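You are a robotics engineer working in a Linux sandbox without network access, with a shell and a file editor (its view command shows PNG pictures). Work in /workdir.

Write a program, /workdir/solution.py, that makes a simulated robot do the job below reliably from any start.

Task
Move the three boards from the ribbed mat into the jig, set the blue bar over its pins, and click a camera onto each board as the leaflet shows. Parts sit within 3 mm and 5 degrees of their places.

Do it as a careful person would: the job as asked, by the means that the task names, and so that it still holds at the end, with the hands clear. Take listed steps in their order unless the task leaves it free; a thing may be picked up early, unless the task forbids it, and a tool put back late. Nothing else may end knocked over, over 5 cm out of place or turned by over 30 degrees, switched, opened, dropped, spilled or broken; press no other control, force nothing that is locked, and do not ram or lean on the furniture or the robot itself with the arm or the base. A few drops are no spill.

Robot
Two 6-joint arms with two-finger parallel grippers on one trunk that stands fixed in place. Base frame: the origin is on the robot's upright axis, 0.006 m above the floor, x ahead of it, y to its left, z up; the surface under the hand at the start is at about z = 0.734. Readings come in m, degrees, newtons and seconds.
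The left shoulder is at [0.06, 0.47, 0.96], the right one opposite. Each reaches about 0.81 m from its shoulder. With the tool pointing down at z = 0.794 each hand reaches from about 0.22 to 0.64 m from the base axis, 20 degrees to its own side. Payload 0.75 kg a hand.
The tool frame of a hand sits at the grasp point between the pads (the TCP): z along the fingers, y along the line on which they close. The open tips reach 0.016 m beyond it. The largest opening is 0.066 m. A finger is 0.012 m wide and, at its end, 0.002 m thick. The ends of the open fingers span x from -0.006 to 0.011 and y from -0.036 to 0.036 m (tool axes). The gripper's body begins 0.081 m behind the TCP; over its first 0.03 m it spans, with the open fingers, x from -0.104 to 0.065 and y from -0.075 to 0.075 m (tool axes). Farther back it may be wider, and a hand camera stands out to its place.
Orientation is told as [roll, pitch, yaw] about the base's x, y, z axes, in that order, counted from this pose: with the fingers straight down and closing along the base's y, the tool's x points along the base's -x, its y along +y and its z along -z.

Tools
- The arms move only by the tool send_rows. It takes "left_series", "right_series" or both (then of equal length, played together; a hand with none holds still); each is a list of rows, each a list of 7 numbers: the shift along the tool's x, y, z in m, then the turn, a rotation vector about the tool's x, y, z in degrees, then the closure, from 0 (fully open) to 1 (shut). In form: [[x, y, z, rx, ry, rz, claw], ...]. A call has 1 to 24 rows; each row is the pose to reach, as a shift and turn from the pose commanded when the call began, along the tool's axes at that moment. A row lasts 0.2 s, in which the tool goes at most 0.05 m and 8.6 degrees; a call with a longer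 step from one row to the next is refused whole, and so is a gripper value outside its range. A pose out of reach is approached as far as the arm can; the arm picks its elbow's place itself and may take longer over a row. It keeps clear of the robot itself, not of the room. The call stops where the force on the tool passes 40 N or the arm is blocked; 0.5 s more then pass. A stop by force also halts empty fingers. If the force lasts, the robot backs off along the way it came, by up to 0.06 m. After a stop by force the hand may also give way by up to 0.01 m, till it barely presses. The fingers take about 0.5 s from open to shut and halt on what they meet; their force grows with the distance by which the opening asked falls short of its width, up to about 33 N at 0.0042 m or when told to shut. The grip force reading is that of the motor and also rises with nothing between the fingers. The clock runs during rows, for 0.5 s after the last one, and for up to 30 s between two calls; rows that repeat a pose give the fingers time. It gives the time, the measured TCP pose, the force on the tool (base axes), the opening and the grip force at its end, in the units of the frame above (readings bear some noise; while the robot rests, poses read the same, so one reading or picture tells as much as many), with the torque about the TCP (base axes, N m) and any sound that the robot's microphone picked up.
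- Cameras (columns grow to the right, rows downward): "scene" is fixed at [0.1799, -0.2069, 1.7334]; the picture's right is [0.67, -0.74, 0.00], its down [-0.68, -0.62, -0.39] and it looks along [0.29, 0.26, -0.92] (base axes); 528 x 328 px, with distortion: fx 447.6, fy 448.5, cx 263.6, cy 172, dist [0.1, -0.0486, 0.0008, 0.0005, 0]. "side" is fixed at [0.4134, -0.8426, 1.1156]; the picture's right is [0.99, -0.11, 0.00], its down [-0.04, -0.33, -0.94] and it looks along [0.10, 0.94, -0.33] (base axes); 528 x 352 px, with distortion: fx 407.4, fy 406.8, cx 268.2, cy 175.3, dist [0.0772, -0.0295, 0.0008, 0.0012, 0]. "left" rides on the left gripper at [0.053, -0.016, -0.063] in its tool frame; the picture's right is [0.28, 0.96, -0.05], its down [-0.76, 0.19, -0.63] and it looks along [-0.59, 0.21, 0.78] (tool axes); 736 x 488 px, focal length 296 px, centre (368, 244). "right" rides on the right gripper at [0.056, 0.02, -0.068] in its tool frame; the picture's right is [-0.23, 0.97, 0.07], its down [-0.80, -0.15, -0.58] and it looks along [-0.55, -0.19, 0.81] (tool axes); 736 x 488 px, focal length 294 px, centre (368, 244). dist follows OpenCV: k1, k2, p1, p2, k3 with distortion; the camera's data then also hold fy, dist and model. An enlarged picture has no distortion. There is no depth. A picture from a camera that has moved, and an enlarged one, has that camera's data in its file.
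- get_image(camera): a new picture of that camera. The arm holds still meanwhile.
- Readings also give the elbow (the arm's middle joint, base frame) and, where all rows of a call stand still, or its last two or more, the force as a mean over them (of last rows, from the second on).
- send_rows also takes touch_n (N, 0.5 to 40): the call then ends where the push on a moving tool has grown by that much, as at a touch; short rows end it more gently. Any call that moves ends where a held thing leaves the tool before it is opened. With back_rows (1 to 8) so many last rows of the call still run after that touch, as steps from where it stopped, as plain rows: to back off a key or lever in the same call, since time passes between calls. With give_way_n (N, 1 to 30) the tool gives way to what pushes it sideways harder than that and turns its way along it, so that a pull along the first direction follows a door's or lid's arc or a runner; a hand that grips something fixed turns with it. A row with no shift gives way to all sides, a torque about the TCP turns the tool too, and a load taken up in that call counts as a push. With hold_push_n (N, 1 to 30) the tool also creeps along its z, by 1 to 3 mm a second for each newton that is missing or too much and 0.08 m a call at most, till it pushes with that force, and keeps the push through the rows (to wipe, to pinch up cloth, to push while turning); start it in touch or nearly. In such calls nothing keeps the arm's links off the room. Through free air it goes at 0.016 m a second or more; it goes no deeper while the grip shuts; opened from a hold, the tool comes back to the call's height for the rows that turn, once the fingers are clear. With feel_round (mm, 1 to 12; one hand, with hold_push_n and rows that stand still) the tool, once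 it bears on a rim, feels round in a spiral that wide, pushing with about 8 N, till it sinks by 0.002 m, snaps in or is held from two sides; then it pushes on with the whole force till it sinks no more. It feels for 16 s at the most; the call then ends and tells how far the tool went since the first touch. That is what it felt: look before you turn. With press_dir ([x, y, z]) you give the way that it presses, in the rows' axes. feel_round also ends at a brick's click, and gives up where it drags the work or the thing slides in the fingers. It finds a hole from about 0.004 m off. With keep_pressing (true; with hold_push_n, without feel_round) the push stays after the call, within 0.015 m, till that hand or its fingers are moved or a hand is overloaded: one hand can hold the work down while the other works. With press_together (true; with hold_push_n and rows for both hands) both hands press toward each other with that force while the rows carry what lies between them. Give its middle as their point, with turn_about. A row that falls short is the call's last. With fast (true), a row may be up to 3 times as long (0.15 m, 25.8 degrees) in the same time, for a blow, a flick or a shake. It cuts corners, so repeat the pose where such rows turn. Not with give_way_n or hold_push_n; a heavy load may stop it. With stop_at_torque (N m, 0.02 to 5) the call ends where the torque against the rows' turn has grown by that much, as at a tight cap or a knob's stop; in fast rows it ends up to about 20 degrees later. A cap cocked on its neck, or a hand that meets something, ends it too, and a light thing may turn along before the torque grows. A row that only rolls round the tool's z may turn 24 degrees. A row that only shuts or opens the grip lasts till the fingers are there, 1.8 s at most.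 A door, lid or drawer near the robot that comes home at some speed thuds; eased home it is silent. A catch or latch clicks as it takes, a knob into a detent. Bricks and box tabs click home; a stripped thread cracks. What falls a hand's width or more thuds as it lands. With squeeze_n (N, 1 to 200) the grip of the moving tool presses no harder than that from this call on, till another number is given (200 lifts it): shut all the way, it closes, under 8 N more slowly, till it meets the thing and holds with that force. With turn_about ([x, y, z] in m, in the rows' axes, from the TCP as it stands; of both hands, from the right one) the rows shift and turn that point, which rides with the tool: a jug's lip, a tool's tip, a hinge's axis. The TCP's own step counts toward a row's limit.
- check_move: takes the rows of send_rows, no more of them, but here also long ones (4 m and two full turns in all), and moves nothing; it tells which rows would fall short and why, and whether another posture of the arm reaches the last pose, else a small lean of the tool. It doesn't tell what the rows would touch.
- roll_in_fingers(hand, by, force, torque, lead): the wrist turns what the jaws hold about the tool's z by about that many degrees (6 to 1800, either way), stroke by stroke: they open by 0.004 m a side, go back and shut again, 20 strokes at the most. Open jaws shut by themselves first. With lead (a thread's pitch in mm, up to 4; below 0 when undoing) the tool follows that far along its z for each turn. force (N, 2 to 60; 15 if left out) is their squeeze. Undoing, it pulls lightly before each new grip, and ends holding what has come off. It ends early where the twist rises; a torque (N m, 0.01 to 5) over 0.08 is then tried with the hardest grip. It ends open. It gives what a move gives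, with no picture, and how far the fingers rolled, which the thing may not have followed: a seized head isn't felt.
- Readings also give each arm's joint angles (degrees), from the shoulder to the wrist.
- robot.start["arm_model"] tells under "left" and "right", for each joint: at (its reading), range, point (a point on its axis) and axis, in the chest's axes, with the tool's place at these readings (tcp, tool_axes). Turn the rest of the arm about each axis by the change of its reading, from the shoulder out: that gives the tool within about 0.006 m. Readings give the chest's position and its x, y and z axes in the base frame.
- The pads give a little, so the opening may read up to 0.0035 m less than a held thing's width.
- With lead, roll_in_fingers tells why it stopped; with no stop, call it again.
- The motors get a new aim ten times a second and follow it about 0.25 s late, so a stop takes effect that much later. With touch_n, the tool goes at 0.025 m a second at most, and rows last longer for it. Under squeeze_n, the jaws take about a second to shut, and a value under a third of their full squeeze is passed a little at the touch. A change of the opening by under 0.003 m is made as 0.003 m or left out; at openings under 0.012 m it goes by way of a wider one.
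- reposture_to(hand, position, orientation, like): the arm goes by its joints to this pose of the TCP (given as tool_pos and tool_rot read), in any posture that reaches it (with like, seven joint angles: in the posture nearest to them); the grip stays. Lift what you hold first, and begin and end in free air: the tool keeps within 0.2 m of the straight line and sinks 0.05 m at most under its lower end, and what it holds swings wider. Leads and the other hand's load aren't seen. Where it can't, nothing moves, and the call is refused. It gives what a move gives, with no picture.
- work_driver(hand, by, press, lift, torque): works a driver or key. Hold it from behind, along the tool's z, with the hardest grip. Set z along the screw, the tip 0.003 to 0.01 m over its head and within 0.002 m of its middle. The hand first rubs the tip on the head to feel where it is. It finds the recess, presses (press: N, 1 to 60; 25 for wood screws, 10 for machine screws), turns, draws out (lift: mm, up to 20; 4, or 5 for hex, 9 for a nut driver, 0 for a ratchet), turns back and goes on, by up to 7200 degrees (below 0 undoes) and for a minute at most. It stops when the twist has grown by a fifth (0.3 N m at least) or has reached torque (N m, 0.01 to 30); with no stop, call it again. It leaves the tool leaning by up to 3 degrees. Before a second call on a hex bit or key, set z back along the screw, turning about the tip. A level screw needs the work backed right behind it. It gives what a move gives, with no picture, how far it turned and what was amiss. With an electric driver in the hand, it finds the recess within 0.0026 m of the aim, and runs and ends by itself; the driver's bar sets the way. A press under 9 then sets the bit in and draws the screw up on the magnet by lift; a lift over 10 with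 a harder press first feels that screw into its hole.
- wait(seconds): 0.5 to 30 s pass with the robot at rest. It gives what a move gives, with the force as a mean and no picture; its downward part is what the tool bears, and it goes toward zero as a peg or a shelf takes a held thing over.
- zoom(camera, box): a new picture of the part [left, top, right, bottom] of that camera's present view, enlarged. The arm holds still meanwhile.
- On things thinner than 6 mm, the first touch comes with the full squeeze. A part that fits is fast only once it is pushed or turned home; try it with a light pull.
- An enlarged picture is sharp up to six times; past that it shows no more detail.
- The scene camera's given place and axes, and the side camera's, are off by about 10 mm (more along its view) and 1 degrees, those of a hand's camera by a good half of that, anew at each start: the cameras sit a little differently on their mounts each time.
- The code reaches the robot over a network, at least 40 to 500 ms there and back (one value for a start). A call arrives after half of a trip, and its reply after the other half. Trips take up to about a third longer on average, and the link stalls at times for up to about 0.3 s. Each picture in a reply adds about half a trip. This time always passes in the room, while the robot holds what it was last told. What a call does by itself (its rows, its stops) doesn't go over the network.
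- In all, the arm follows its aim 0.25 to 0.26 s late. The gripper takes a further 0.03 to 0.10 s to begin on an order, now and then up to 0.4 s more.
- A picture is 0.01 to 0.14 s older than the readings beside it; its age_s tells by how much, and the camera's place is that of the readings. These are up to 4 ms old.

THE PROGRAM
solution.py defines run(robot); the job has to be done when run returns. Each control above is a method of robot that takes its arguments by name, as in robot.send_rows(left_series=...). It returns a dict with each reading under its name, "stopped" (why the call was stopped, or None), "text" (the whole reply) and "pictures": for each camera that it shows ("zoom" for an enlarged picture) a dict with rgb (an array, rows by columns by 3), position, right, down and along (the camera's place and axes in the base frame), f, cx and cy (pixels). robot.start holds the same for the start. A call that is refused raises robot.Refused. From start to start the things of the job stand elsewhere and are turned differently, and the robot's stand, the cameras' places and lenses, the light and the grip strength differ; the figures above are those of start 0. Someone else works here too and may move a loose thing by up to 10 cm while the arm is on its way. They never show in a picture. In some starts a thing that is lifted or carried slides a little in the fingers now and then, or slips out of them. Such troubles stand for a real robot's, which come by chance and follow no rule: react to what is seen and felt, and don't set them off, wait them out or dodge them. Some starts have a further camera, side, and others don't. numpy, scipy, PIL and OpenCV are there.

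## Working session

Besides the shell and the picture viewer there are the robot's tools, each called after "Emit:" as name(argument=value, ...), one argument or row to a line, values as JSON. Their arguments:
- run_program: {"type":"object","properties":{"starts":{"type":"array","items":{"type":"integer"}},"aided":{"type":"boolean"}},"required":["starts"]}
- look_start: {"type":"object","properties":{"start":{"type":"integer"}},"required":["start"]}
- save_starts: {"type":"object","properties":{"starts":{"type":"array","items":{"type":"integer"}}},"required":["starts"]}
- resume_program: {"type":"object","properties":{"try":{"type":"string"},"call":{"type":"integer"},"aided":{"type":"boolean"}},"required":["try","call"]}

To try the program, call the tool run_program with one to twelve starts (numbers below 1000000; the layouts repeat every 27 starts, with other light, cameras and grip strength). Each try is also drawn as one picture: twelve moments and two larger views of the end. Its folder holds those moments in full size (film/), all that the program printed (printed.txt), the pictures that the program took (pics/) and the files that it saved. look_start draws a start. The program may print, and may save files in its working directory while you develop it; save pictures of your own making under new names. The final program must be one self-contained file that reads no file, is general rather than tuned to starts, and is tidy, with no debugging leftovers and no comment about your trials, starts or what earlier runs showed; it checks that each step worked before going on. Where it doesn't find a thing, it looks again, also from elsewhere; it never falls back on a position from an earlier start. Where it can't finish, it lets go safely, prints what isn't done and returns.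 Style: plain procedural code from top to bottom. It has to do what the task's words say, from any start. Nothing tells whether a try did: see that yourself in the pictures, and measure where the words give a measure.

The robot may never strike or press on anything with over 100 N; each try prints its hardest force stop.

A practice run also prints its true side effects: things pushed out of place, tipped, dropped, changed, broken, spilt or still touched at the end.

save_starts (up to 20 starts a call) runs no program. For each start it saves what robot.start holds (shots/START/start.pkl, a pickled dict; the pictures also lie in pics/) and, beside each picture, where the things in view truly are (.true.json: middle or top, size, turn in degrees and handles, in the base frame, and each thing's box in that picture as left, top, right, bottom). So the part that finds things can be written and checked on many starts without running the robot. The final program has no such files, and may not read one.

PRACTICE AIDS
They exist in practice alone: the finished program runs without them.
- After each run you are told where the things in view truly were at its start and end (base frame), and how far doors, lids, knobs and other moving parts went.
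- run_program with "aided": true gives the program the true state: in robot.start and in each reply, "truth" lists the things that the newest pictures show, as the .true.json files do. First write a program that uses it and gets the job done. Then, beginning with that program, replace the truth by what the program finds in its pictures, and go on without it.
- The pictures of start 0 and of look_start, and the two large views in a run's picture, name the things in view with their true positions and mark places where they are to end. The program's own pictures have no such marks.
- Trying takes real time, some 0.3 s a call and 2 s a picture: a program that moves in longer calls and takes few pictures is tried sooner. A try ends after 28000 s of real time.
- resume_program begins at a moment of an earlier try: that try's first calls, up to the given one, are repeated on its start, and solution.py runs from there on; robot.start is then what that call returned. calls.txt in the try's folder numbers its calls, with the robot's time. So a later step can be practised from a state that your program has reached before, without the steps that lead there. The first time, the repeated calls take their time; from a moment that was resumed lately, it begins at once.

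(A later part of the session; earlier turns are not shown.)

```bash
cd /workdir && cat job.py
```

```text
from mot import *

# ---------------------------------------------------------------- the things of the job
# Boxes are x0, x1, y0, y1, z0, z1 in the thing's own frame. A grip is the hand's pose in that frame.


def make_grips(point, leans, flips=(0, 180), headings=(0,)):
    """Grips across the thing's y axis, with the fingers' lowest corner at the point; all is then turned by each heading."""
    return np.array([pose(turn=(0, 0, heading)) @ pose(np.add(point, (corner, 0, abs(corner))), (0, -lean, 0)) @ pose(turn=(0, 0, flip)) @ DOWN
                     for lean, corner in zip(leans, 5 * np.sin(np.radians(leans))) for flip in flips for heading in headings])


def make_tilts(rolls, pitches=(0,), yaws=(0,)):
    return np.array([pose(turn=(0, 0, yaw)) @ pose(turn=(roll, pitch, 0)) for roll, pitch, yaw in product(rolls, pitches, yaws)])


def laying_out(*steps):
    """A lifted board's printer hangs from its hinge, so the board comes down nose up and backwards to lay it out."""
    return [pose((61 + ahead, 0, height), (0, -tilt, 0)) @ pose((-61, 0, 0)) for ahead, height, tilt in steps]


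BOARD = {"name": "board", "stages": [(BOARD_ROUGH, 1.5), (BOARD_FINE, .3)], "tops": (20, 45), "sway": 2, "proof": .6, "apart": 45, "field": 150,
         "boxes": [(-62, 61, -31, 31, -5.5, 4), (61, 130, -41, 41, -5.5, 35), (61, 100, -41, 41, -66, 0)], "foot": 6.3,
         "grips": np.vstack([make_grips((4, .45, -4.2), range(-15, 46, 5)), make_grips((4, .45, -4.2), (-35, -25), flips=(0,))]),
         "width": 61, "opening": WIDEST, "release": WIDEST, "squeeze": 200,
         "take_tilts": make_tilts((-2, 0, 2)), "put_tilts": make_tilts(range(-6, 7, 3)),
         "travel": 145, "way_in": laying_out((25, 62, 15), (0, 42, 8), (0, 24, 0)),
         "way_down": laying_out((70, 80, 15), (30, 52, 15), (0, 31, 0), (0, 15, 0)),
         "descent": (12, 7), "play": .6, "seating": ((7, 2), (7, 4)), "proud": 1.2, "slack": 2}
BAR = {"name": "bar", "stages": [(BAR_EDGES, 2), (BAR_EDGES, .6)], "tops": (17, 45), "sway": .05, "proof": .62, "apart": 100, "field": 200,
       "boxes": [(-152, 152, -8, 8, -15, 0)], "foot": 17,
       "grips": make_grips((-77, 0, -10), (0, 5, 10), flips=(180,), headings=(0, 180)),
       "width": 16, "opening": 36, "release": 36, "squeeze": 200,
       "take_tilts": make_tilts(range(-15, 16, 5)), "put_tilts": make_tilts(range(-15, 16, 5)),
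       "travel": 110, "way_in": [pose((0, 0, 54)), pose((0, 0, 38))], "way_down": [pose((0, 0, 20))],
       "descent": (30, 26), "play": .6, "seating": ((5, 2), (5, 3), (5, 4)), "proud": 2, "slack": 8}
CAMERA = {"name": "camera", "stages": [(MODULE_EDGES, .5), (MODULE_EDGES, .2)], "tops": (9, 28, 47), "sway": 2, "proof": .68, "apart": 25, "field": 70,
          "boxes": [(-17.4, -13.5, -8.1, 3.1, -.3, .9), (-13.5, -4, -3.1, 3.1, -.3, .4), (-4.2, 4.2, -4.2, 4.2, -.3, 4.5)], "foot": .3,
          "grips": make_grips((0, 0, .8), range(-30, 46, 5)),
          "width": 8.3, "opening": 17, "release": 15, "squeeze": 32,
          "take_tilts": make_tilts((-4, 0, 4), (-5, 0, 5), range(-15, 16, 5)),
          "put_tilts": np.vstack([make_tilts(np.linspace(-4.5, 4.5, 7), (-8, -4, 0, 4), (-1.5, 0, 1.5)), make_tilts(range(-14, 15, 2), (-8, -4, 0))]),
          "travel": 95, "way_in": [pose((0, 0, 28)), pose((0, 0, 14))], "way_down": [pose((0, 0, 18))],
          "descent": (7,), "play": .8, "seating": ((2, 0),), "proud": 2.4, "slack": 1.2}
CAMERA_ON_BOARD = {**CAMERA, "grips": make_grips((0, 0, 1.4), range(-30, 46, 5)), "opening": 13}
JIG = {"name": "jig", "stages": [(JIG_EDGES, 3), (JIG_EDGES, .6)], "posts": JIG_POSTS, "covers": [], "tops": (8,), "sway": 2, "proof": .6, "apart": 100,
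       "boxes": [(-106, 106, -156, 156, -8, 21), (-86, -70, 134, 150, 0, 44), (-86, -70, -150, -134, 0, 44)]}
REST = {"name": "module rest", "stages": [(REST_EDGES, 2), (REST_EDGES, .7)], "tops": (15,), "sway": 2, "proof": .82, "apart": 100,
        "boxes": [(-48, 48, -52, 52, -15, 0)]}
ON_LENS = make_grips((0, 0, 4.4), range(20, 51, 5), flips=(180,), headings=range(-60, 61, 15))
IN_SLOT = [pose((-30, y, 16)) for y in SLOTS]
ON_PINS = [pose((-77.8, 0, 32), (0, 0, turn)) for turn in (90, -90)]
ON_BOARD = pose((46.77, -5.02, 1.35))
PLATFORM = (np.eye(4), (-500, 205, -800, 800, 0, 845))
BEHIND_JIG = (160, 600, -900, 900, 0, 300)
MAT_UNDER_BOARD = (-80, 80, -50, 50, -20, -6)
BENCH_POINTS = [(490, 230), (500, -100), (340, -150), (500, -340), (350, 90), (500, 80), (430, 380), (380, -380), (600, 330), (600, -420)]
DOUBTS = [(0, 0, 0, 0), (12, -10, 0, 0), (12, 10, 0, 0), (30, 0, 5, 0), (30, 0, -5, 0), (30, 0, 0, 5), (30, 0, 0, -5)]
TRAVEL_HEIGHT = 100
TRIES = 16


def corners_of(box):
    return np.array(list(product(box[:2], box[2:4], box[4:])))


def offset_between(a, b):
    """Distance and angle between two poses."""
    return norm((a - b)[:3, 3]), norm(turn_of(inv(a) @ b))


def things_of(cell, kind):
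    return [thing for thing in cell["things"] if thing["kind"]["name"] == kind["name"]]


# ---------------------------------------------------------------- planning


def obstacles(cell, but=None):
    return cell["fixed"] + [(thing["place"], box) for thing in cell["things"] if thing is not but for box in thing["kind"]["boxes"]]


def clearance(places, points, blocks):
    """For each of the places, how near the points that ride on it come to any block."""
    room = np.full(len(places), 100.0)
    for frame, (x0, x1, y0, y1, _, top) in blocks:
        relative = inv(frame) @ places
        x, y, z = np.swapaxes(relative[:, :3, :3] @ points.T + relative[:, :3, 3:], 0, 1)
        room = np.minimum(room, np.max([x0 - x, x - x1, y0 - y, y - y1, z - top], axis=0).min(1))
    return room


def hand_points(opening):
    body = [(x, side * y, -depth) for side in (1, -1)
            for x, y, depth in (*product((28, -28), (15, 30, 45, 60, 75), [80]), (-106, 25, 111), (-85, 25, 118), (56, 28, 72), (66, 28, 88))]
    corners = np.vstack([finger_corners(opening, side, (25, 36, 47, 58, 69)) for side in (1, -1)])
    return np.vstack([body, corners, (corners[::2] + corners[1::2]) / 2])


def outline_points(kind):
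    return np.array([(x, y, box[4]) for box in kind["boxes"] for x in np.linspace(*box[:2], 7) for y in np.linspace(*box[2:4], 3)])


def backed_off(hands, height):
    """Hand poses that much higher: the first 30 mm straight up, the rest half way back along the fingers."""
    hands = np.array(hands)
    slant = np.maximum(np.asarray(height) - 30, 0)[..., None] / 2
    hands[..., :2, 3] += slant * hands[..., :2, 2] / hands[..., 2:3, 2]
    hands[..., 2, 3] += height
    return hands


def aloft(cell, hands, height=TRAVEL_HEIGHT):
    return backed_off(hands, np.maximum(cell["bench"] + height - hands[..., 2, 3], 0))


def strain(cell, side, thing, places, grips, way=()):
    """Grows as taking the thing, or putting it by that way, brings the hand near the arm's limits or other things."""
    kind = thing["kind"]
    stations = [places @ step @ grips for step in (*way[:1], np.eye(4))]
    reach = np.min([spare_reach(side, hands) for hands in stations + [aloft(cell, stations[0], kind["travel"])]], axis=0)
    room = np.min([clearance(hands, hand_points(kind["opening"]), obstacles(cell, thing)) for hands in stations], axis=0)
    return np.exp(np.minimum((12 - reach) / 5, 20)) + np.exp(np.minimum((8 - room) / 4, 20))


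def awkwardness(grips):
    """Fingers that stand upright hold best, and a camera that looks straight down sees best."""
    lean, slant = np.degrees(np.arccos(np.clip(-grips[:, 2, :3] @ [[0, -.6], [0, 0], [1, .8]], -1, 1))).T
    return (lean / 40) ** 2 + (slant / 42) ** 4


def eased(cell, side, thing, place, grips, way=()):
    """For each grip, the least strain with the thing at the place, and the slight tilt that gives it."""
    tilts = thing["kind"]["put_tilts" if way else "take_tilts"]
    costs = np.array([norm(turn_of(tilt) / (3, 6, 2 if way else 6)) ** 2 + strain(cell, side, thing, place @ tilt, grips, way) for tilt in tilts])
    return costs.min(0), tilts[costs.argmin(0)]


def winding(side, hands):
    """The turn of the wrist's last joint, scaled so that a change of it counts as a cost."""
    return joints_for(side, hands.reshape(-1, 4, 4))[:, 5] / 200


def free_spots(cell, thing):
    """Places on the bare bench for the thing, and how cramped each is."""
    kind = thing["kind"]
    spots = np.array([pose((x, y, cell["bench"] + kind["foot"]), (0, 0, yaw))
                      for x in range(250, 480, 20) for y in range(-300, 301, 25) for yaw in range(0, 360, 15)])
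    blocks = [block for block in obstacles(cell, thing) if block is not cell["floor"]]
    room = np.min([clearance(spots @ pose((ahead, 0, 0)), outline_points(kind) * (1, 1, 0) - (0, 0, 50), blocks)
                   for ahead in (0, kind["way_down"][0][0, 3] * 0.6)], axis=0)
    free = room >= min(15, room.max())
    elbow_room = clearance(spots[free] @ DOWN, hand_points(WIDEST), [PLATFORM])
    return spots[free], np.exp((30 - room[free]) / 8) + 4 * np.exp(-elbow_room / 35)


def plan(cell, thing, seats):
    """The best arm and grip for moving the thing, and its seat; or a free spot, if it has to be taken anew there."""
    kind = thing["kind"]
    if "grip" in thing:
        grips, takes = np.array([thing["grip"], *kind["grips"]]), {(thing["side"], 0): 0}
    else:
        grips = kind["grips"]
        takes = {(side, i): cost for side in SHOULDERS
                 for i, cost in enumerate(awkwardness(grips) + eased(cell, side, thing, thing["place"], grips)[0])}
    puts, ways = [], []
    for side, seat in product(SHOULDERS, seats):
        goal = cell["jig"]["place"] @ seat
        wound = winding(side, goal @ grips)
        carrying = abs(wound - winding(side, thing["place"] @ grips)) + 6 * thing.get("misses", 0)
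        for i, cost in enumerate(awkwardness(grips) + eased(cell, side, thing, goal, grips, kind["way_in"])[0]):
            puts.append((cost, side, i, wound[i]))
            ways.append({"cost": takes.get((side, i), np.inf) + carrying[i] + cost, "side": side, "grip": grips[i], "seat": seat})
    relay_cost = 4 + 4 * thing.get("relays", 0) + 4 * ("grip" in thing)
    if min(way["cost"] for way in ways) > min(takes.values()) + min(puts)[0] + relay_cost:
        spots, cramped = free_spots(cell, thing)
        onward = np.min([cost + strain(cell, side, thing, spots, grips[i]) + abs(wound - winding(side, spots @ grips[i]))
                         for cost, side, i, wound in sorted(puts)[:5]], axis=0)
        for side, i in sorted(takes, key=takes.get)[:8]:
            carrying = abs(winding(side, spots @ grips[i]) - winding(side, thing["place"] @ grips[i]))
            costs = takes[side, i] + carrying + strain(cell, side, thing, spots, grips[i], kind["way_down"]) + cramped + onward
            ways.append({"cost": relay_cost + costs.min(), "side": side, "grip": grips[i], "spot": spots[costs.argmin()]})
    return min(ways, key=lambda way: way["cost"])


# ---------------------------------------------------------------- moving about


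def travel(cell, arm, goal, height=TRAVEL_HEIGHT, load=()):
    """Takes the hand to the goal at travel height, turning it round in the open if need be."""
    side = arm["side"]
    if arm["hand"][2, 3] < cell["bench"] + height - 15:
        withdraw(cell, arm, height)
    start, routes = arm["hand"], []
    for spin in (0, 1, -1):
        routes.append(direct := between(start, goal, 30, spin))
        for skip in (0, len(direct) // 4):
            turning = np.array(direct[skip:len(direct) - skip])
            turning[:, :2, 3] = 390, 0.6 * SHOULDERS[side][1]
            routes.append([*between(start, turning[0], 30), *turning[1:], *between(turning[-1], goal, 30)])
    points = np.vstack([hand_points(arm["width"]), *load])

    def merit(route):
        hands = np.array([start, *route])
        jump = abs(np.diff(joints_for(side, hands), axis=0)).max()
        return min(10, spare_reach(side, hands[1:]).min(), clearance(hands[1:], points, cell["fixed"]).min(), 40 - jump) - len(route) / 20

    drive(arm, joints_for(side, np.array(max(routes, key=merit))), 45)


def withdraw(cell, arm, height):
    glide(arm, raised(arm["hand"], 30), aloft(cell, arm["hand"], max(height, arm["hand"][2, 3] + 31 - cell["bench"])))


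def park(cell, arm):
    place = pose((300, 1.1 * SHOULDERS[arm["side"]][1], 950)) @ DOWN
    if offset_between(arm["hand"], place)[0] > 30:
        travel(cell, arm, place)


def use(cell, side):
    """The arm of that side, with the other one out of its way."""
    park(cell, cell["arms"]["left" if side == "right" else "right"])
    return cell["arms"][side]


def lower(arm, distance, step):
    """Lowers the hand till it bears on something; tells whether it does."""
    start = arm["hand"]
    while start[2, 3] - arm["hand"][2, 3] < distance:
        height = arm["hand"][2, 3]
        nudge(arm, raised(start, height - start[2, 3] - step), free=False)
        if height - arm["hand"][2, 3] < step / 2:
            return True
    return False


# ---------------------------------------------------------------- looking


def hide_thing(view, thing):
    for box in thing["kind"]["boxes"]:
        hide(view, apply(thing["place"], corners_of(box)))


def sight(arm, kind, guesses, reach, twist, cover=None):
    """Looks closely for a thing near the guesses; gives its pose and how well it was made out."""
    edges = kind["stages"][-1][0]
    view = look(arm, apply(guesses[0], np.vstack([edges[:, :3] + np.max(reach) * corner for corner in corners_of((-1, 1, -1, 1, 0))])))
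    if cover:
        hide_thing(view, cover)
    return home_in(view, kind, guesses, reach, twist)


def locate(arm, thing, reach, twist=4, cover=None, guesses=()):
    """Brings the thing's place up to date; the wider the reach, the more its height and tilt are in doubt too."""
    doubts = [pose((0, 0, height), (roll, pitch, 0)) for least, height, roll, pitch in DOUBTS if np.max(reach) >= least]
    place, share = sight(arm, thing["kind"], guesses or thing["place"] @ doubts, reach, twist, cover)
    if share < thing["kind"]["proof"] - 0.2:
        raise Mishap(f"the {thing['kind']['name']} was not seen where it was expected")
    thing["place"] = place


def on_sample_card(view, place):
    ring = pixels(view, apply(inv(view["pose"]) @ place, disc(0, 0, -5, 39, YELLOW, 36)[None, :, :3]))
    return yellow(sample(view["rgb"], ring)).sum() >= 4


def discover(cell, arm, view, kind, guesses, count):
    """Adds the things of the kind that lie at the guesses, each checked in an enlarged picture, till that many are known."""
    shape, grain = kind["stages"][0]
    for guess in guesses:
        known = things_of(cell, kind)
        place, share = fit([(view, shape)], guess, grain * np.array([4, 3, 2, 1.4, 1]), (15, 15, 8, kind["sway"], 2, 10))
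        if len(known) < count and share > 0.6 and all(
                offset_between(thing["place"], place)[0] > max(kind["apart"], 45 * ("seat" in thing)) for thing in known):
< truncated lines 277-358 >
def grasp(cell, arm, thing, grip):
    tilt = eased(cell, arm["side"], thing, thing["place"], grip[None])[1][0]
    approach(cell, arm, thing, tilt @ grip)
    before = thing["place"]
    close_in(arm, before @ tilt @ grip, 1.5, 1)
    locate(arm, thing, 3)
    if (inv(before) @ thing["place"])[2, 2] < 0.998:
        raise Mishap(f"a finger has tipped the {thing['kind']['name']}")
    set_opening(arm, 0, squeeze_n=thing["kind"]["squeeze"])
    thing.update(grip=inv(thing["place"]) @ arm["hand"], side=arm["side"])
    check_hold(arm, thing)


def holds(arm, thing):
    return abs(arm["width"] - thing["kind"]["width"] + 1) < 3.5


def squared(grip):
    """The grip once the fingers have centred the thing and turned it square to themselves."""
    held = inv(grip)
    return inv(pose(held[:3, 3] * (1, 0, 1), np.degrees(np.cross(held[:3, 1], (0, np.sign(held[1, 1]), 0)))) @ pose(turn=turn_of(held)))


def check_hold(arm, thing):
    """Measures how the thing has slid or turned between the fingers, unless they hide it."""
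    if not holds(arm, thing):
        raise Mishap(f"the {thing['kind']['name']} is not in the fingers")
    guesses = [arm["hand"] @ pose(turn=(0, turn, 0)) @ inv(squared(thing["grip"])) for turn in (0, 7, -7, 14, -14, 21, -21)]
    thing["place"] = guesses[0]
    if count_shown(blank_view(arm), guesses[0], thing["kind"]["stages"][-1][0]) >= 45:
        locate(arm, thing, (5, 1.2), 2, guesses=guesses)
    thing["grip"] = inv(thing["place"]) @ arm["hand"]


def carry(cell, arm, thing, goal):
    kind, grip = thing["kind"], thing["grip"]
    travel(cell, arm, aloft(cell, goal @ grip, kind["travel"]), kind["travel"], [apply(inv(grip), outline_points(kind))])


def let_go(arm, thing):
    """Beside a snapped camera the fingers have little room and would lift its board, so they first slide out backwards."""
    bear_down(arm, 0)
    grip = thing.pop("grip")
    thing.update(place=arm["hand"] @ inv(grip), misses=0)
    set_opening(arm, arm["width"] + 3.4 if snapped(arm) else thing["kind"]["release"])
    for back in (9, 12, 15):
        if snapped(arm) and (grip - inv(thing["place"]) @ arm["hand"])[0, 3] < 6:
            glide(arm, thing["place"] @ pose((-back, 0, -3)) @ grip)
    glide(arm, raised(arm["hand"], 30))


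def set_down(cell, arm, thing, spot):
    way = thing["kind"]["way_down"]
    carry(cell, arm, thing, spot @ way[0])
    glide(arm, *(spot @ step @ thing["grip"] for step in way))
    if not lower(arm, 40, 5):
        raise Mishap("the bench was not felt")
    let_go(arm, thing)
    thing["relays"] = thing.get("relays", 0) + 1


def snapped(arm):
    return "snap" in arm["heard"]


def seat_offset(arm, thing, jig, seat, reach):
    """How the thing lies to its seat, both seen from where the hand stands."""
    if "grip" in thing:
        check_hold(arm, thing)
    else:
        locate(arm, thing, reach)
    locate(arm, jig, reach, 2 + reach / 5, thing)
    return inv(jig["place"] @ seat) @ thing["place"]


def on_seat(cell, arm, thing, seat):
    """Tells whether the thing is seen to lie on its seat by itself."""
    thing["place"] = cell["jig"]["place"] @ seat
    set_opening(arm, WIDEST)
    try:
        offset = seat_offset(arm, thing, cell["jig"], seat, 16)
    except Mishap:
        return False
    return norm(offset[:2, 3]) < 2.5 and offset[2, 3] < thing["kind"]["proud"] + 0.8 and norm(turn_of(offset)) < 4


def check_seat(cell, arm, thing, seat):
    if not on_seat(cell, arm, thing, seat):
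        raise Mishap(f"the {thing['kind']['name']} is not seen on its seat")


def press_home(arm, thing, jig, seat, vigour):
    """Presses the held thing down; tells whether it is seen to touch its seat."""
    kind = thing["kind"]
    for force, radius in kind["seating"]:
        bear_down(arm, vigour * force)
        if radius:
            rattle(arm, vigour * radius)
        offset = seat_offset(arm, thing, jig, seat, 3)
        lowest = apply(offset, corners_of(kind["boxes"][0]) * (.8, .8, 0))[:, 2].min()
        if snapped(arm) or lowest < kind["proud"] and max(norm(offset[:2, 3]), abs(yaw_of(offset)) / 2.2) < vigour * kind["slack"]:
            return True
    return False


def click(arm, forces):
    """Presses harder and harder till a camera's plug is heard to snap in."""
    for force in forces:
        if not snapped(arm):
            bear_down(arm, force)


def tamp(cell, arm, camera):
    """Presses a camera that lies on its socket home with the shut fingers, from where the arm can press best."""
    grip = ON_LENS[np.argmin(awkwardness(ON_LENS) + strain(cell, arm["side"], camera, camera["place"], ON_LENS))]
    approach(cell, arm, camera, grip)
    set_opening(arm, 0)
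    touch(arm, camera["place"] @ grip)
    click(arm, (5, 10, 15, 20, 26, 32))
    bear_down(arm, 0)
    glide(arm, raised(arm["hand"], 30))
    if not snapped(arm):
        raise Mishap("the camera did not snap in")


def tilted_seat(cell, thing, seat):
    """The seat, tilted where that brings it within the arm's reach."""
    return seat @ eased(cell, thing["side"], thing, cell["jig"]["place"] @ seat, thing["grip"][None], thing["kind"]["way_in"])[1][0]


def lookout(cell, arm, thing, place):
    """Where to carry the thing, near the place, so that it and the fingers leave much of the jig in view."""
    jig, view = cell["jig"], blank_view(arm)
    hide_thing(view, thing)
    shifts, shown = np.array(list(product((0, -40, -80), range(-80, 81, 40), [0]))), []
    hands = aloft(cell, np.array([pose(shift) @ place @ thing["grip"] for shift in shifts]), thing["kind"]["travel"])
    for camera in hands @ arm["mount"]:
        edges = shape_from(apply(inv(jig["place"]), camera[:3, 3]), jig["kind"]["stages"][0][0], jig["kind"])
        shown.append(count_shown({**view, "pose": camera}, jig["place"], edges))
    merits = np.minimum(shown, 300) - norm(shifts, axis=1) / 2 + 10 * np.minimum(spare_reach(arm["side"], hands), 5)
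    return pose(shifts[np.argsort(-merits)[2 * thing.get("misses", 0) % 7]]) @ place


def bring_over(cell, arm, thing, seat):
    """Carries the held thing to just above its seat, unless it all but lies there; gives the seat as the hand can reach it."""
    kind, jig = thing["kind"], cell["jig"]
    if offset_between(jig["place"] @ seat, thing["place"])[0] < 35:
        distance, angle = offset_between(np.eye(4), seat_offset(arm, thing, jig, seat, 32))
        if distance < 9 and angle < 20:
            return tilted_seat(cell, thing, seat)
    carry(cell, arm, thing, lookout(cell, arm, thing, jig["place"] @ tilted_seat(cell, thing, seat) @ kind["way_in"][0]))
    seat_offset(arm, thing, jig, seat, 32 + 10 * thing.get("misses", 0))
    goal = tilted_seat(cell, thing, seat)
    carry(cell, arm, thing, jig["place"] @ goal @ kind["way_in"][0])
    for steps, reach in (kind["way_in"][:1], 14), (kind["way_in"][1:], 8):
        glide(arm, *(jig["place"] @ goal @ step @ thing["grip"] for step in steps))
        seat_offset(arm, thing, jig, seat, reach)
    return goal


def hover(arm, thing, jig, seat, goal):
    """Brings the held thing to just above the goal, guided by the hand's camera."""
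    kind = thing["kind"]
    for height in kind["descent"]:
        close_in(arm, raised(jig["place"] @ goal @ thing["grip"], height), kind["play"] + (height - kind["descent"][-1]) / 5, 2)
        seat_offset(arm, thing, jig, seat, 2)


def ease_off(arm, thing):
    bear_down(arm, 0)
    glide(arm, raised(arm["hand"], thing["kind"]["descent"][0]))


def land(arm, thing, jig, seat, goal):
    """Sets the held thing on its seat, with more vigour each time that it misses or sticks."""
    for vigour in (1, 1.2, 1.4, 1.6):
        hover(arm, thing, jig, seat, goal)
        nudge(arm, raised(jig["place"] @ goal @ thing["grip"], -0.5), free=False)
        if press_home(arm, thing, jig, seat, vigour):
            return
        ease_off(arm, thing)
    raise Mishap(f"the {thing['kind']['name']} does not go home")


def set_in(cell, arm, thing, seat):
    land(arm, thing, cell["jig"], seat, bring_over(cell, arm, thing, seat))
    let_go(arm, thing)


def click_on(cell, arm, camera, seat):
    """Presses the held camera into its socket. Fingers that can't stand square to the board lay it there and press it from above."""
    jig, goal = cell["jig"], bring_over(cell, arm, camera, seat)
    camera["kind"] = CAMERA_ON_BOARD
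    if abs(turn_of(goal)[0]) < 5:
        land(arm, camera, jig, seat, goal)
        click(arm, (8, 13, 18))
        if snapped(arm):
            return let_go(arm, camera)
        ease_off(arm, camera)
        seat_offset(arm, camera, jig, seat, 4)
    hover(arm, camera, jig, seat, goal)
    close_in(arm, raised(jig["place"] @ goal @ camera["grip"], 4), 0.8, 0.6)
    let_go(arm, camera)
    check_seat(cell, arm, camera, seat)
    tamp(cell, arm, camera)


def recover(cell, arm, thing):
    """Gets the hand clear after a mishap and looks for the thing if it is lost; gives a list of what there is to go on with."""
    kind = thing["kind"]
    if "grip" in thing and (snapped(arm) or not holds(arm, thing)):
        let_go(arm, thing)
    withdraw(cell, arm, kind["travel"])
    take_aim(arm)
    if "grip" in thing:
        thing.update(place=arm["hand"] @ inv(thing["grip"]), misses=thing.get("misses", 0) + 1)
    if "grip" in thing or snapped(arm):
        return [thing]
    cell["things"] = [other for other in cell["things"] if other is not thing]
    return search(cell, kind, 1, thing["place"], arm["side"])


def bring(cell, kind, seats, chosen=()):
    """Brings the handiest thing of the kind to one of the seats, by way of the bench if no one grip suits both ends.

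    Gives the thing, and whether it was seen on its seat: a camera that has snapped in is never taken off again."""
    upset = False
    for _ in range(TRIES):
        try:
            if upset:
                chosen = recover(cell, arm, thing)
                if snapped(arm):
                    break
            things, upset = chosen or [thing for thing in things_of(cell, kind) if "seat" not in thing], False
            if not things:
                survey(cell, [(kind, len(things_of(cell, kind)) + 1)], BENCH_POINTS, 2 * kind["field"])
                continue
            way, thing = min(((plan(cell, thing, seats), thing) for thing in things), key=lambda pair: pair[0]["cost"])
            arm, upset = use(cell, way["side"]), True
            arm["heard"] = ""
            if way["cost"] > 1e5:
                raise Mishap(f"the {kind['name']} is out of reach")
            if "grip" not in thing:
                grasp(cell, arm, thing, way["grip"])
            if "seat" in way:
                (click_on if kind is CAMERA else set_in)(cell, arm, thing, way["seat"])
                check_seat(cell, arm, thing, way["seat"])
            else:
                set_down(cell, arm, thing, way["spot"])
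            chosen, upset = [thing], False
            if "seat" in way:
                break
        except Mishap as mishap:
            print("Trying again, as", mishap)
    else:
        raise Mishap(f"no {kind['name']} could be put in its place")
    thing["seat"] = way["seat"]
    return thing, not upset


def load_jig(jig, thing, added):
    """A seated thing hides some of the jig's edges, while the added ones, its own, from now on help to find the jig."""
    kind, seen = jig["kind"], inv(jig["place"]) @ thing["place"]
    thing["seat"] = seat = pose((*seen[:2, 3], thing["seat"][2, 3]), (0, 0, yaw_of(seen)))
    jig["kind"] = {**kind, "covers": kind["covers"] + [(seat, box) for box in thing["kind"]["boxes"]],
                   "stages": [(np.vstack([edges, moved(more, seat)]), min(grain, 2)) for (edges, grain), more in zip(kind["stages"], added)]}


# ---------------------------------------------------------------- the job


def set_up(cell):
    for arm in cell["arms"].values():
        take_aim(arm)
        park(cell, arm)
    for side, arm in cell["arms"].items():
        if not calibrate(arm) and not any(calibrate(overlook(cell, side, point, 200)) for point in np.array(BENCH_POINTS[:5])):
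            raise Mishap(f"the {side} fingers were not made out")
    if not survey(cell, [(BOARD, 3), (JIG, 1), (BAR, 1), (REST, 1)], BENCH_POINTS, 300):
        raise Mishap("not all things were found")
    cell["jig"] = things_of(cell, JIG)[0]
    cell["bench"] = np.mean([thing["place"][2, 3] - thing["kind"]["tops"][0] for thing in cell["things"]])
    cell["floor"] = (np.eye(4), (-2000, 2000, -2000, 2000, 0, cell["bench"]))
    cell["fixed"] += [cell["floor"], (cell["jig"]["place"], BEHIND_JIG)]
    cell["fixed"] += [(pose((ahead, 0, 0)) @ board["place"], MAT_UNDER_BOARD) for board in things_of(cell, BOARD) for ahead in (0, 60)]


def work(cell, undone):
    for seat in IN_SLOT[sum("seat" in board for board in things_of(cell, BOARD)):]:
        load_jig(cell["jig"], bring(cell, BOARD, [seat])[0], (BOARD_ROUGH, np.vstack([BOARD_ROUGH, BOARD_FINE])))
        undone.pop(0)
    if "seat" not in things_of(cell, BAR)[0]:
        load_jig(cell["jig"], bring(cell, BAR, ON_PINS)[0], (BAR_EDGES[::3], BAR_EDGES[:0]))
        undone.pop(0)
    if not things_of(cell, CAMERA):
        search(cell, CAMERA, 4, things_of(cell, REST)[0]["place"])
    boards = sorted(things_of(cell, BOARD), key=lambda board: -board["seat"][1, 3])
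    for board in boards:
        board["kind"] = {**BOARD, "covers": [(inv(board["seat"]) @ things_of(cell, BAR)[0]["seat"], BAR["boxes"][0])]}
    for number, board in list(enumerate(boards, 1))[sum("seat" in camera for camera in things_of(cell, CAMERA)):]:
        camera, seen = bring(cell, CAMERA, [board["seat"] @ ON_BOARD])
        last = camera
        if not seen and not on_seat(cell, cell["arms"][camera["side"]], board, board["seat"]):
            last = bring(cell, BOARD, [board["seat"]], [board])[0]
        if seen or on_seat(cell, cell["arms"][last["side"]], camera, camera["seat"]):
            undone.remove(f"camera {number}")


def clear_hands(cell):
    """Puts down what is still held and takes both hands out of the way."""
    for thing in cell["things"]:
        if "grip" in thing:
            spots, cramped = free_spots(cell, thing)
            costs = cramped + strain(cell, thing["side"], thing, spots, thing["grip"], thing["kind"]["way_down"])
            set_down(cell, cell["arms"][thing["side"]], thing, spots[costs.argmin()])
    for arm in cell["arms"].values():
        park(cell, arm)


def run(robot):
    cell = {"arms": {side: make_arm(robot, side) for side in SHOULDERS}, "things": [], "bench": 740.0, "fixed": [PLATFORM]}
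    undone = ["board 1", "board 2", "board 3", "the bar", "camera 1", "camera 2", "camera 3"]
    try:
        set_up(cell)
        work(cell, undone)
    except Mishap as mishap:
        print("Giving up, as", mishap)
    try:
        clear_hands(cell)
    except Mishap as mishap:
        print("The hands are not clear, as", mishap)
    print("Not done: " + ", ".join(undone) if undone else "Done.")
```

```bash
cd /workdir && sed -n 275,360p job.py
```

```text
        if len(known) < count and share > 0.6 and all(
                offset_between(thing["place"], place)[0] > max(kind["apart"], 45 * ("seat" in thing)) for thing in known):
            place, share = sight(arm, kind, [place, place @ pose(turn=(0, 0, 180))], 5 * grain, 5)
            if share > kind["proof"] and not on_sample_card(view, place) and all(offset_between(thing["place"], place)[0] > 15 for thing in known):
                cell["things"].append({"kind": kind, "place": place})


def overlook(cell, side, point, height):
    """Brings the hand to where its camera looks down on the point between the fingers."""
    arm = use(cell, side)
    x, y = point - SHOULDERS[side][:2]
    out = np.clip(np.hypot(x, y) - 0.25 * height, 260, 560 - 0.2 * height)
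    open_to(arm, WIDEST)
    travel(cell, arm, pose((*SHOULDERS[side][:2], cell["bench"] + height), (0, 0, np.degrees(np.arctan2(y, x))))
           @ pose((out, arm["mount"][1, 3] * height / 120, 0)) @ DOWN)
    return arm


def survey(cell, wanted, points, reach, side=None):
    """Looks round one point after another till the wanted number of each kind is known; tells whether it is."""
    for point in np.array(points):
        if all(len(things_of(cell, kind)) >= count for kind, count in wanted):
            break
        arm = overlook(cell, side or ("left" if point[1] > 0 else "right"), point, min(reach + 80, 280))
        centre = pose((*point, cell["bench"]))
        view = look(arm, apply(centre, corners_of((-reach - 15, reach + 15) * 2 + (0, 15))))
        for kind, count in wanted:
            for top in kind["tops"] if "jig" in cell else kind["tops"][:1]:
                if len(things_of(cell, kind)) < count:
                    shape, grain = kind["stages"][0]
                    discover(cell, arm, view, kind, scan(view, shape, raised(centre, top), reach, 180, grain * (1 + (reach > 150) / 2), 2 * count), count)
            if kind is BOARD and "jig" in cell:
                discover(cell, arm, view, kind, tumbled_boards(view, cell["bench"]), count)
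    return all(len(things_of(cell, kind)) >= count for kind, count in wanted)


def search(cell, kind, count, place, side=None):
    """Looks for that many further things of the kind at the place and all round it; gives those found."""
    known = len(things_of(cell, kind))
    points = [place[:2, 3] + 1.3 * kind["field"] * np.array(step) for step in sorted(product((0, -1, 1), repeat=2), key=norm)]
    survey(cell, [(kind, known + count)], points, kind["field"], side)
    return things_of(cell, kind)[known:]


# ---------------------------------------------------------------- handling


def close_in(arm, goal, play, height_play):
    """Nudges the hand till it stands at the goal; it isn't lifted for a trifle, as the shoulder jerks when it turns back."""
    sunk = 0
    for tries in range(10):
        nudge(arm, raised(goal, sunk))
        *aside, above = (arm["hand"] - goal)[:3, 3]
        if norm(aside) < play * 1.1 ** tries and abs(above) < height_play + tries / 4:
            return
        if above > 8:
            break
        sunk = above if -height_play < above < 0 else 0
    raise Mishap("the hand did not get to its goal")


def touch(arm, goal):
    """Sets the hand down on what lies under it at the goal."""
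    for _ in range(5):
        close_in(arm, raised(goal, 5), 1, 2.5)
        nudge(arm, raised(goal, -1.5), free=False)
        if offset_between(arm["hand"], goal)[0] < 1.6:
            return
    raise Mishap("the fingers did not land where they should")


def approach(cell, arm, thing, grip):
    """Brings the open hand to just above its grip on the thing, looking at the thing anew at each stop."""
    open_to(arm, WIDEST)
    travel(cell, arm, aloft(cell, thing["place"] @ backed_off(grip, 70)))
    locate(arm, thing, 32, 10)
    glide(arm, thing["place"] @ backed_off(grip, 40))
    locate(arm, thing, 8)
    open_to(arm, thing["kind"]["opening"])
    glide(arm, thing["place"] @ raised(grip, 16))
    locate(arm, thing, 4)
    close_in(arm, thing["place"] @ raised(grip, 9), 1.5, 3)
    locate(arm, thing, 2, 2)


def grasp(cell, arm, thing, grip):
```

```bash
cd /workdir && cat mot.py; cat dev.py
```

```text
from vis import *

# ---------------------------------------------------------------- the arms
# Hand poses are those of the middle of the finger tips, with the axes of the tool.

TIP = pose((2.05, 0, 16))
DOWN = pose(turn=(0, 180, 0))
SHOULDERS = {"left": np.array([60, 470, 960]), "right": np.array([60, -470, 960])}
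UPPER_ARM, FOREARM, WRIST = 305.8, 300.0, pose((0, 0, 199.7)) @ TIP
WIDEST = 66
CARRIER = np.array([(x, y, -depth) for x, depth, outer in ((-26, 53, 30), (8, 62, 30), (10, 85, 48), (-26, 100, 48)) for y in (5, outer)])
STIFFNESS = np.array([43, 265, 227, 78, 37, 10])


class Mishap(Exception):
    """A step did not work out."""


def wrist_of(side, hands):
    return (hands @ inv(WRIST))[..., :3, 3] - SHOULDERS[side]


def joints_for(side, hands):
    x, y, z = wrist_of(side, hands).T
    bend = np.arccos(np.clip((x * x + y * y + z * z - UPPER_ARM ** 2 - FOREARM ** 2) / (2 * UPPER_ARM * FOREARM), -1, 1))
    swing = np.arctan2(y, x)
    lift = np.arctan2(np.hypot(x, y), z) - np.arctan2(FOREARM * np.sin(bend), UPPER_ARM + FOREARM * np.cos(bend))
    forearm = Rotation.from_euler("ZY", np.c_[swing, lift + bend])
    return np.degrees(np.c_[swing, lift, bend, (forearm.inv() * Rotation.from_matrix(hands[:, :3, :3])).as_euler("ZYZ")])


def hand_at(side, q):
    return (pose(SHOULDERS[side], (0, 0, q[0])) @ pose(turn=(0, q[1], 0)) @ pose((0, 0, UPPER_ARM), (0, q[2], 0))
            @ pose((0, 0, FOREARM), (0, 0, q[3])) @ pose(turn=(0, q[4], 0)) @ pose(turn=(0, 0, q[5])) @ WRIST)


def spare_reach(side, hands):
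    """How far each hand pose is from the arm's limits, in about mm."""
    q = joints_for(side, hands)
    return np.min([598 - norm(wrist_of(side, hands), axis=1), 2 * (81 - q[:, 1]), 2 * (q[:, 4] - 12), 2 * (124 - q[:, 4]),
                   2 * (172 - abs(q[:, 5]))], axis=0)


def note(arm, reply):
    side = arm["side"]
    turn = Rotation.from_euler("xyz", reply[side + "_tool_rot"], degrees=True).as_rotvec(degrees=True)
    arm["hand"] = pose(1000 * np.array(reply[side + "_tool_pos"]), turn) @ DOWN @ TIP
    arm["width"] = 1000 * reply[side + "_width"]
    arm["reply"] = reply


def give(q):
    """How far the joints sag under the arm's weight, and how far friction holds them back."""
    out = UPPER_ARM * np.sin(np.radians(q[1])) + FOREARM * np.sin(np.radians(q[1] + q[2]))
    return np.array([0, out / 380, .5, 0, .1, 0]), np.array([.27, out / 640, .45, .03, .05, .15])


def joints_now(arm):
    return joints_for(arm["side"], arm["hand"][None])[0]


def call(arm, control, **arguments):
    try:
        return getattr(arm["robot"], control)(**arguments)
    except arm["robot"].Refused as refusal:
        raise Mishap(f"the robot refused a call: {refusal}") from None


def take_aim(arm):
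    """Gives the arm an absolute aim where it stands, from which later rows are counted."""
    position, orientation, angles = (list(arm["reply"][arm["side"] + name]) for name in ("_tool_pos", "_tool_rot", "_joint angles"))
    reply = call(arm, "reposture_to", hand=arm["side"], position=position, orientation=orientation, like=angles)
    arm["aim"], arm["trim"] = arm["hand"], np.zeros(6)
    note(arm, reply)


def send(arm, aims, **options):
    for first in range(0, len(aims), 24):
        steps = [TIP @ inv(arm["aim"]) @ aim @ inv(TIP) for aim in aims[first:first + 24]]
        rows = [[*(step[:3, 3] / 1000).tolist(), *turn_of(step).tolist(), arm["claw"]] for step in steps]
        note(arm, call(arm, "send_rows", **{arm["side"] + "_series": rows}, **options))
        arm["aim"] = aims[first:first + 24][-1]
        arm["heard"] += arm["reply"]["text"]
        if arm["reply"]["stopped"]:
            arm["aim"] = arm["hand"]
            raise Mishap(f"the {arm['side']} arm was stopped: {arm['reply']['stopped']}")


def drive(arm, angles, step, free=True):
    """Leads the joints through the angles, aiming each ahead by its sag and its friction; in free air it learns the rest."""
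    side, start = arm["side"], joints_now(arm)
    ways = np.clip(np.diff([start, *angles], axis=0) * len(angles) / 0.03, -1, 1)
    aims = [arm["aim"]]
    for q, way in zip(angles, ways):
        sag, friction = give(q)
        aims += between(aims[-1], hand_at(side, q + arm["trim"] - sag + friction * way), step)
    send(arm, aims[1:] + aims[-1:] * 3)
    if free:
        reached = joints_now(arm)
        lead = angles[-1] + friction * ways[-1] - reached
        moved = (reached - start) * ways[-1] > 0.12
        arm["trim"] += 0.3 * np.clip(lead - np.where(moved, friction * ways[-1], np.clip(lead, -friction, friction)), -1, 1)


def glide(arm, *goals):
    path = [hand for start, end in zip((arm["hand"], *goals), goals) for hand in between(start, end, 6)]
    drive(arm, joints_for(arm["side"], np.array(path)), 12)


def nudge(arm, goal, free=True):
    """A short exact move: the sticky swing and elbow joints rest, so the hand may tilt a little."""
    side, q, moving = arm["side"], joints_now(arm), [1, 3, 4, 5]
    start = q.copy()
    for _ in range(3):
        hands = [hand_at(side, angles) for angles in (q, *(q + 0.1 * np.eye(6)[moving]))]
        misses = np.array([[*(goal - hand)[:3, 3], turn_of(goal @ inv(hand))[2]] for hand in hands])
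        q[moving] += 0.1 * np.linalg.solve((misses[0] - misses[1:]).T, misses[0])
    if q[1] > start[1] - 0.1:
        q[1] = max(q[1], start[1] + 0.03)
    drive(arm, [q], 1, free)


def bear_down(arm, force):
    """Aims the soft joints so far past where they stand that the finger tips press straight down with the force."""
    q = joints_now(arm)
    heights = np.array([hand_at(arm["side"], angles)[2, 3] for angles in (q, *(q + np.eye(6)))])
    levers = (heights[0] - heights[1:]) / np.radians(1) / 1000
    drive(arm, [q + np.degrees(force * levers / STIFFNESS)], 4, free=False)


def rattle(arm, radius):
    """Circles and twists the hand a little as it bears down, so that what it holds slides off a chamfer."""
    position, upright = arm["aim"][:3, 3], pose(turn=turn_of(arm["aim"]))
    circles = [pose(position + radius * np.array([np.cos(angle), np.sin(angle), 0]), (0, 0, radius / 3 * np.sin(1.5 * angle))) @ upright
               for angle in np.arange(16) * np.pi / 4]
    send(arm, circles + [arm["aim"]] * 2)


def between(start, end, step, spin=0):
    """Poses on the straight way to end; the turn about the vertical is made spin whole turns longer."""
    change = Rotation.from_matrix(end[:3, :3] @ start[:3, :3].T).as_quat(canonical=True)
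    yaw = 2 * np.degrees(np.arctan2(change[2], change[3])) + 360 * spin
    tilt = turn_of(pose(turn=(0, 0, -yaw)) @ end @ inv(start))
    shift = end[:3, 3] - start[:3, 3]
    count = int(max(norm(shift) / step, np.hypot(yaw, norm(tilt)) / 6)) + 1
    upright = pose(turn=turn_of(start))
    return [pose(start[:3, 3] + k * shift, (0, 0, k * yaw)) @ pose(turn=k * tilt) @ upright
            for k in np.arange(1, count + 1) / count]


def open_to(arm, width):
    """Sets the opening that the fingers take during the next move."""
    arm["claw"] = float(np.clip(1 - width / WIDEST, 0, 1))


def set_opening(arm, width, **options):
    open_to(arm, width)
    send(arm, [arm["aim"]] * 3, **options)


# ---------------------------------------------------------------- the hand cameras


def hide(view, points):
    """Leaves out the part of the view that a body with these corners covers."""
    outline = cv2.convexHull(np.int32(pixels(view, apply(inv(view["pose"]), points))))
    cv2.fillConvexPoly(view["open"], outline, 0)


def finger_corners(width, side, depths):
    return np.array([(x, side * (width / 2 + y), -d) for d in depths
                     for x in (5.3 + .2 * d, -5.3 - .353 * d) for y in (.096 * d - .3, 1.9 + .45 * d)])


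def hide_fingers(view, arm):
    for side in (1, -1):
        hide(view, apply(arm["hand"], finger_corners(arm["width"], side, (-.3, 70))))
        hide(view, apply(arm["hand"], (CARRIER + (0, arm["width"] / 2, 0)) * (1, side, 1)))


def blank_view(arm):
    """The part of its view that the fingers leave to the hand's camera, without a picture."""
    view = {**arm["lens"], "pose": arm["hand"] @ arm["mount"], "open": arm["lens"]["open"].copy()}
    hide_fingers(view, arm)
    return view


def look(arm, points=None, fingers=False):
    """A picture of the hand's camera, enlarged to the points if there are any."""
    camera, lens = arm["hand"] @ arm["mount"], arm["lens"]
    if points is None:
        picture = call(arm, "get_image", camera=arm["side"])["pictures"][arm["side"]]
    else:
        size = np.array(lens["open"].shape[::-1])
        at = np.clip(pixels(lens, apply(inv(camera), points)), 0, size)
        extent = size * np.clip((np.ptp(at, axis=0) / size).max(), 1 / 6, 1)
        corner = np.clip((at.min(0) + at.max(0) - extent) / 2, 0, size - extent)
        picture = call(arm, "zoom", camera=arm["side"], box=[*corner.tolist(), *(corner + extent).tolist()])["pictures"]["zoom"]
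    view = {**make_view(picture), "pose": camera}
    if not fingers:
        hide_fingers(view, arm)
    return view


def calibrate(arm):
    """Finds the camera's true place on the hand from the outline of the fingers; tells whether they were made out."""
    given = arm["hand"] @ inv(TIP)
    shape, leeway = fingers_shape(arm["width"]), (6, 6, 8, .3, .3, .3)
    wide = look(arm, fingers=True)
    tool, _ = best_of(fit([(wide, shape)], given, (12, 10, 8, 6, 4, 3, 2, 1), leeway, given @ pose(shift))
                      for shift in product((-15, -5, 5, 15), repeat=3))
    close = look(arm, apply(tool, shape[shape[:, 2] > 0, :3]), fingers=True)
    tool, share = fit([(wide, shape), (close, shape)], given, (1, .6, .4, .3), leeway, tool)
    if share > 0.6:
        arm["mount"] = inv(tool @ TIP) @ wide["pose"]
    return share > 0.6


def make_arm(robot, side):
    arm = {"robot": robot, "side": side, "claw": 0.0, "heard": "", "lens": make_view(robot.start["pictures"][side])}
    note(arm, robot.start)
    arm["mount"] = inv(arm["hand"]) @ arm["lens"]["pose"]
    return arm


# ======== development hooks
import sys as _sys, pickle as _pickle, os as _os, traceback as _tb, time as _time
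np.set_printoptions(suppress=True, precision=1, linewidth=200)
_n = [0]; _calls = [0]; _os.makedirs('ov', exist_ok=True)
_home_in = home_in
def _draw(view, shape, place, reach):
    im = np.clip(view['rgb'], 0, 255).astype(np.uint8); im[view['open'] == 0] = im[view['open'] == 0] // 2 + np.uint8((40, 0, 0))
    pts, edge, across, found = match_edges(view, shape, place, reach)
    if len(pts):
        at = pixels(view, apply(inv(view['pose']) @ place, pts)); good = found & (abs(((at - edge) * across).sum(1)) < 1.3)
        for (x, y), g in zip(at, good): cv2.circle(im, (int(round(x * 8)), int(round(y * 8))), 10, (0, 255, 0) if g else (255, 0, 255), -1, 16, 3)
    return im
def home_in(view, kind, guess, reach, twist):
    stages = kind['stages']; place, share = _home_in(view, kind, guess, reach, twist); _n[0] += 1; d = inv(guess[0]) @ place
    f = _sys._getframe(); names = []
    while f: names.append(f.f_code.co_name); f = f.f_back
    who = '<'.join([x for x in names[1:7] if x not in ('sight', 'locate', 'run', '_run', 'bring', 'seat_offset', 'check_seat')][:1])
    _log(f"  #{_n[0]} c{_calls[0]} {kind['name']} {who} r{reach} q{share:.2f} d{d[:3, 3]} {turn_of(d)}")
    cv2.imwrite(f'ov/{_n[0]}.jpg', _draw(view, shape_from(apply(inv(place), view['pose'][:3, 3]), stages[-1][0], kind), place, stages[-1][1])[..., ::-1])
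    _pickle.dump((dict(view, rgb=cv2.imencode('.png', np.clip(view['rgb'] + .5, 0, 255).astype(np.uint8))[1], open=cv2.imencode('.png', view['open'])[1]), kind if kind['name'] == 'jig' else kind['name'], guess, reach, twist, None, place, share), open(f'ov/{_n[0]}.pkl', 'wb'))
    return place, share
def _log(*a):
    with open('log.txt', 'a') as f: _print(*a, file=f)
_print = print
def print(*a):
    _log(*a)
    if isinstance(a[0], str) and a[0][:1].isupper(): _print(f'c{_calls[0]}', ' '.join(map(str, a)).replace('Trying again, as ', '').replace('arm was stopped: stopped in ', '').replace('; the commanded pose is now the measured one', '')[:100])
_drive = drive; _moves = []
def drive(arm, angles, step, free=True):
    m = dict(side=arm['side'], q0=joints_now(arm), want=np.array(angles), step=step, free=free, aim0=arm['aim'], trim=arm['trim'].copy(), hold='grip' in str([t.keys() for t in _cell.get('things', [])]))
    _drive(arm, angles, step, free); m.update(q1=joints_now(arm), aim1=arm['aim']); _moves.append(m); _pickle.dump(_moves, open('moves.pkl', 'wb'))
_cell = {}
_set_up = set_up
def set_up(cell):
    global _cell
    _cell = cell; _set_up(cell)
_nudge = nudge
def nudge(arm, goal, free=True):
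    d = (goal - arm['hand'])[:3, 3]; _nudge(arm, goal, free)
    _log(f"    nudge c{_calls[0]} {d} miss {(arm['hand'] - goal)[:3, 3]} spare {spare_reach(arm['side'], arm['hand'][None])} F{arm['reply'][arm['side'] + '_contact_force']} w{arm['width']:.1f}")
class _Robot:
    def __init__(s, r): s.r = r; s.start = r.start; s.Refused = r.Refused
    def __getattr__(s, k):
        def call(**kw):
            _calls[0] += 1; rep = getattr(s.r, k)(**kw)
            extra = [l for l in rep['text'].split('\n') if any(w in l.lower() for w in ('sound', 'heard', 'click', 'thud'))]
            if extra or rep.get('stopped'): _log('    !!', _calls[0], extra, rep.get('stopped'))
            return rep
        return call
KINDS = {k['name']: k for k in (BOARD, BAR, CAMERA, JIG, REST)}
def checkpoint(cell, label=''):
    state = dict(cell, jig=None, things=[dict(t, kind=t['kind']['name'], **({'stages': t['kind']['stages'], 'covers': t['kind']['covers']} if t['kind']['name'] == 'jig' else {})) for t in cell['things']],
                 arms={s: {k: v for k, v in a.items() if k not in ('robot', 'lens', 'reply')} | {'lens': {'f': a['lens']['f'], 'centre': a['lens']['centre'], 'shape': a['lens']['open'].shape}} for s, a in cell['arms'].items()})
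    _pickle.dump(state, open(f'state{_calls[0]}.pkl', 'wb')); _log(f'== state {_calls[0]} {label} cpu {_time.process_time():.0f}')
def restore(robot):
    global _cell
    import base64
    cell = _cell = _pickle.loads(base64.b64decode(_STATE)); _calls[0] = _CALL
    for t in cell['things']: t['kind'] = dict(JIG, stages=t.pop('stages'), covers=t.pop('covers')) if 'stages' in t else KINDS[t['kind']]
    for a in cell['arms'].values():
        a['robot'] = robot; a['lens']['open'] = np.ones(a['lens']['shape'], np.uint8)
    cell['jig'] = things_of(cell, JIG)[0]
    reply = robot.wait(seconds=0.5)
    for a in cell['arms'].values(): note(a, reply)
    return cell
_bring = bring
def bring(cell, kind, *a):
    checkpoint(cell, kind['name']); return _bring(cell, kind, *a)
_set_in = set_in
def set_in(cell, *a):
    checkpoint(cell, 'set_in'); return _set_in(cell, *a)
_click_on = click_on
def click_on(cell, *a):
    checkpoint(cell, 'click_on'); return _click_on(cell, *a)
_tamp = tamp
def tamp(cell, *a):
    checkpoint(cell, 'tamp'); return _tamp(cell, *a)
_bring_over = bring_over
def bring_over(cell, arm, thing, seat):
    g = _bring_over(cell, arm, thing, seat); _log('tilt', turn_of(inv(seat) @ g), 'gripforce', arm['reply'][arm['side'] + '_grasp_force'], 'corner', min((apply(thing['grip'], (x, 0, 0)) for x in (-5, 5)), key=lambda p: p[2])); return g
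_run = run
def run(robot):
    t = _time.time()
    try: _run(_Robot(robot))
    except Exception: _log(_tb.format_exc()); _print(_tb.format_exc()[-300:])
    _print('real', round(_time.time() - t), 'cpu', round(_time.process_time()))
_s = [0]
def snap(arm, cam='side', size=110, dz=-20):
    r = arm['robot']; p = r.start['pictures'].get(cam) or r.start['pictures']['scene']; cam = cam if cam in r.start['pictures'] else 'scene'
    v = make_view(p); loc = apply(inv(v['pose']), arm['hand'][:3, 3] + (0, 0, dz)); u = pixels(v, loc); h, w = p['rgb'].shape[:2]
    e = np.array([1, h / w]) * max(size * v['f'] / loc[2], w / 12); c = np.clip(u - e, 0, np.array([w, h]) - 2 * e)
    im = r.zoom(camera=cam, box=[*c.tolist(), *(c + 2 * e).tolist()])['pictures']['zoom']['rgb']; _s[0] += 1
    cv2.imwrite(f'ov/{1000 + _s[0]}.jpg', im[..., ::-1]); _log(f'  snap {1000 + _s[0]}')
TRIES = 12
_seat_offset = seat_offset
def seat_offset(arm, thing, *a):
    d = _seat_offset(arm, thing, *a); _log(_sys._getframe(1).f_code.co_name if 'grip' in thing else 'check', thing['kind']['name'], d[:3, 3], turn_of(d)); return d
_rattle = rattle
def rattle(arm, r):
    z = arm['hand'][:3, 3]; _rattle(arm, r); _log(f"    rattle c{_calls[0]} {r:.1f} moved {arm['hand'][:3, 3] - z}")
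_fit = fit
def fit(sights, *a):
    r = _fit(sights, *a)
    if len(sights) == 2: _log(f'calibrate q{r[1]:.2f}')
    return r
_glide = glide
def glide(arm, *goals):
    z = arm['hand'][:3, 3]; _glide(arm, *goals)
    if _sys._getframe(1).f_code.co_name == 'let_go': _log(f"    out c{_calls[0]} moved {arm['hand'][:3, 3] - z} w{arm['width']:.1f}")
_plan = plan
def plan(cell, thing, seats):
    way = _plan(cell, thing, seats); g = way['grip']
    _log('plan', thing['kind']['name'], thing['place'][:3, 3], f"cost {way['cost']:.1f}", way['side'], f"lean {np.degrees(np.arctan2(g[0, 2], -g[2, 2])):.0f}", 'flip' if g[0, 0] > 0 else 'normal', ('spot', way['spot'][:3, 3].round().tolist(), round(yaw_of(way['spot']))) if 'spot' in way else '')
    return way
_bear_down = bear_down
def bear_down(arm, force):
    z = arm['hand'][:3, 3]; _bear_down(arm, force)
    if force: _log(f"    press c{_calls[0]} {force:.0f} moved {arm['hand'][:3, 3] - z} F{arm['reply'][arm['side'] + '_contact_force']} q{joints_now(arm)[1:3]} w{arm['width']:.1f}")
```

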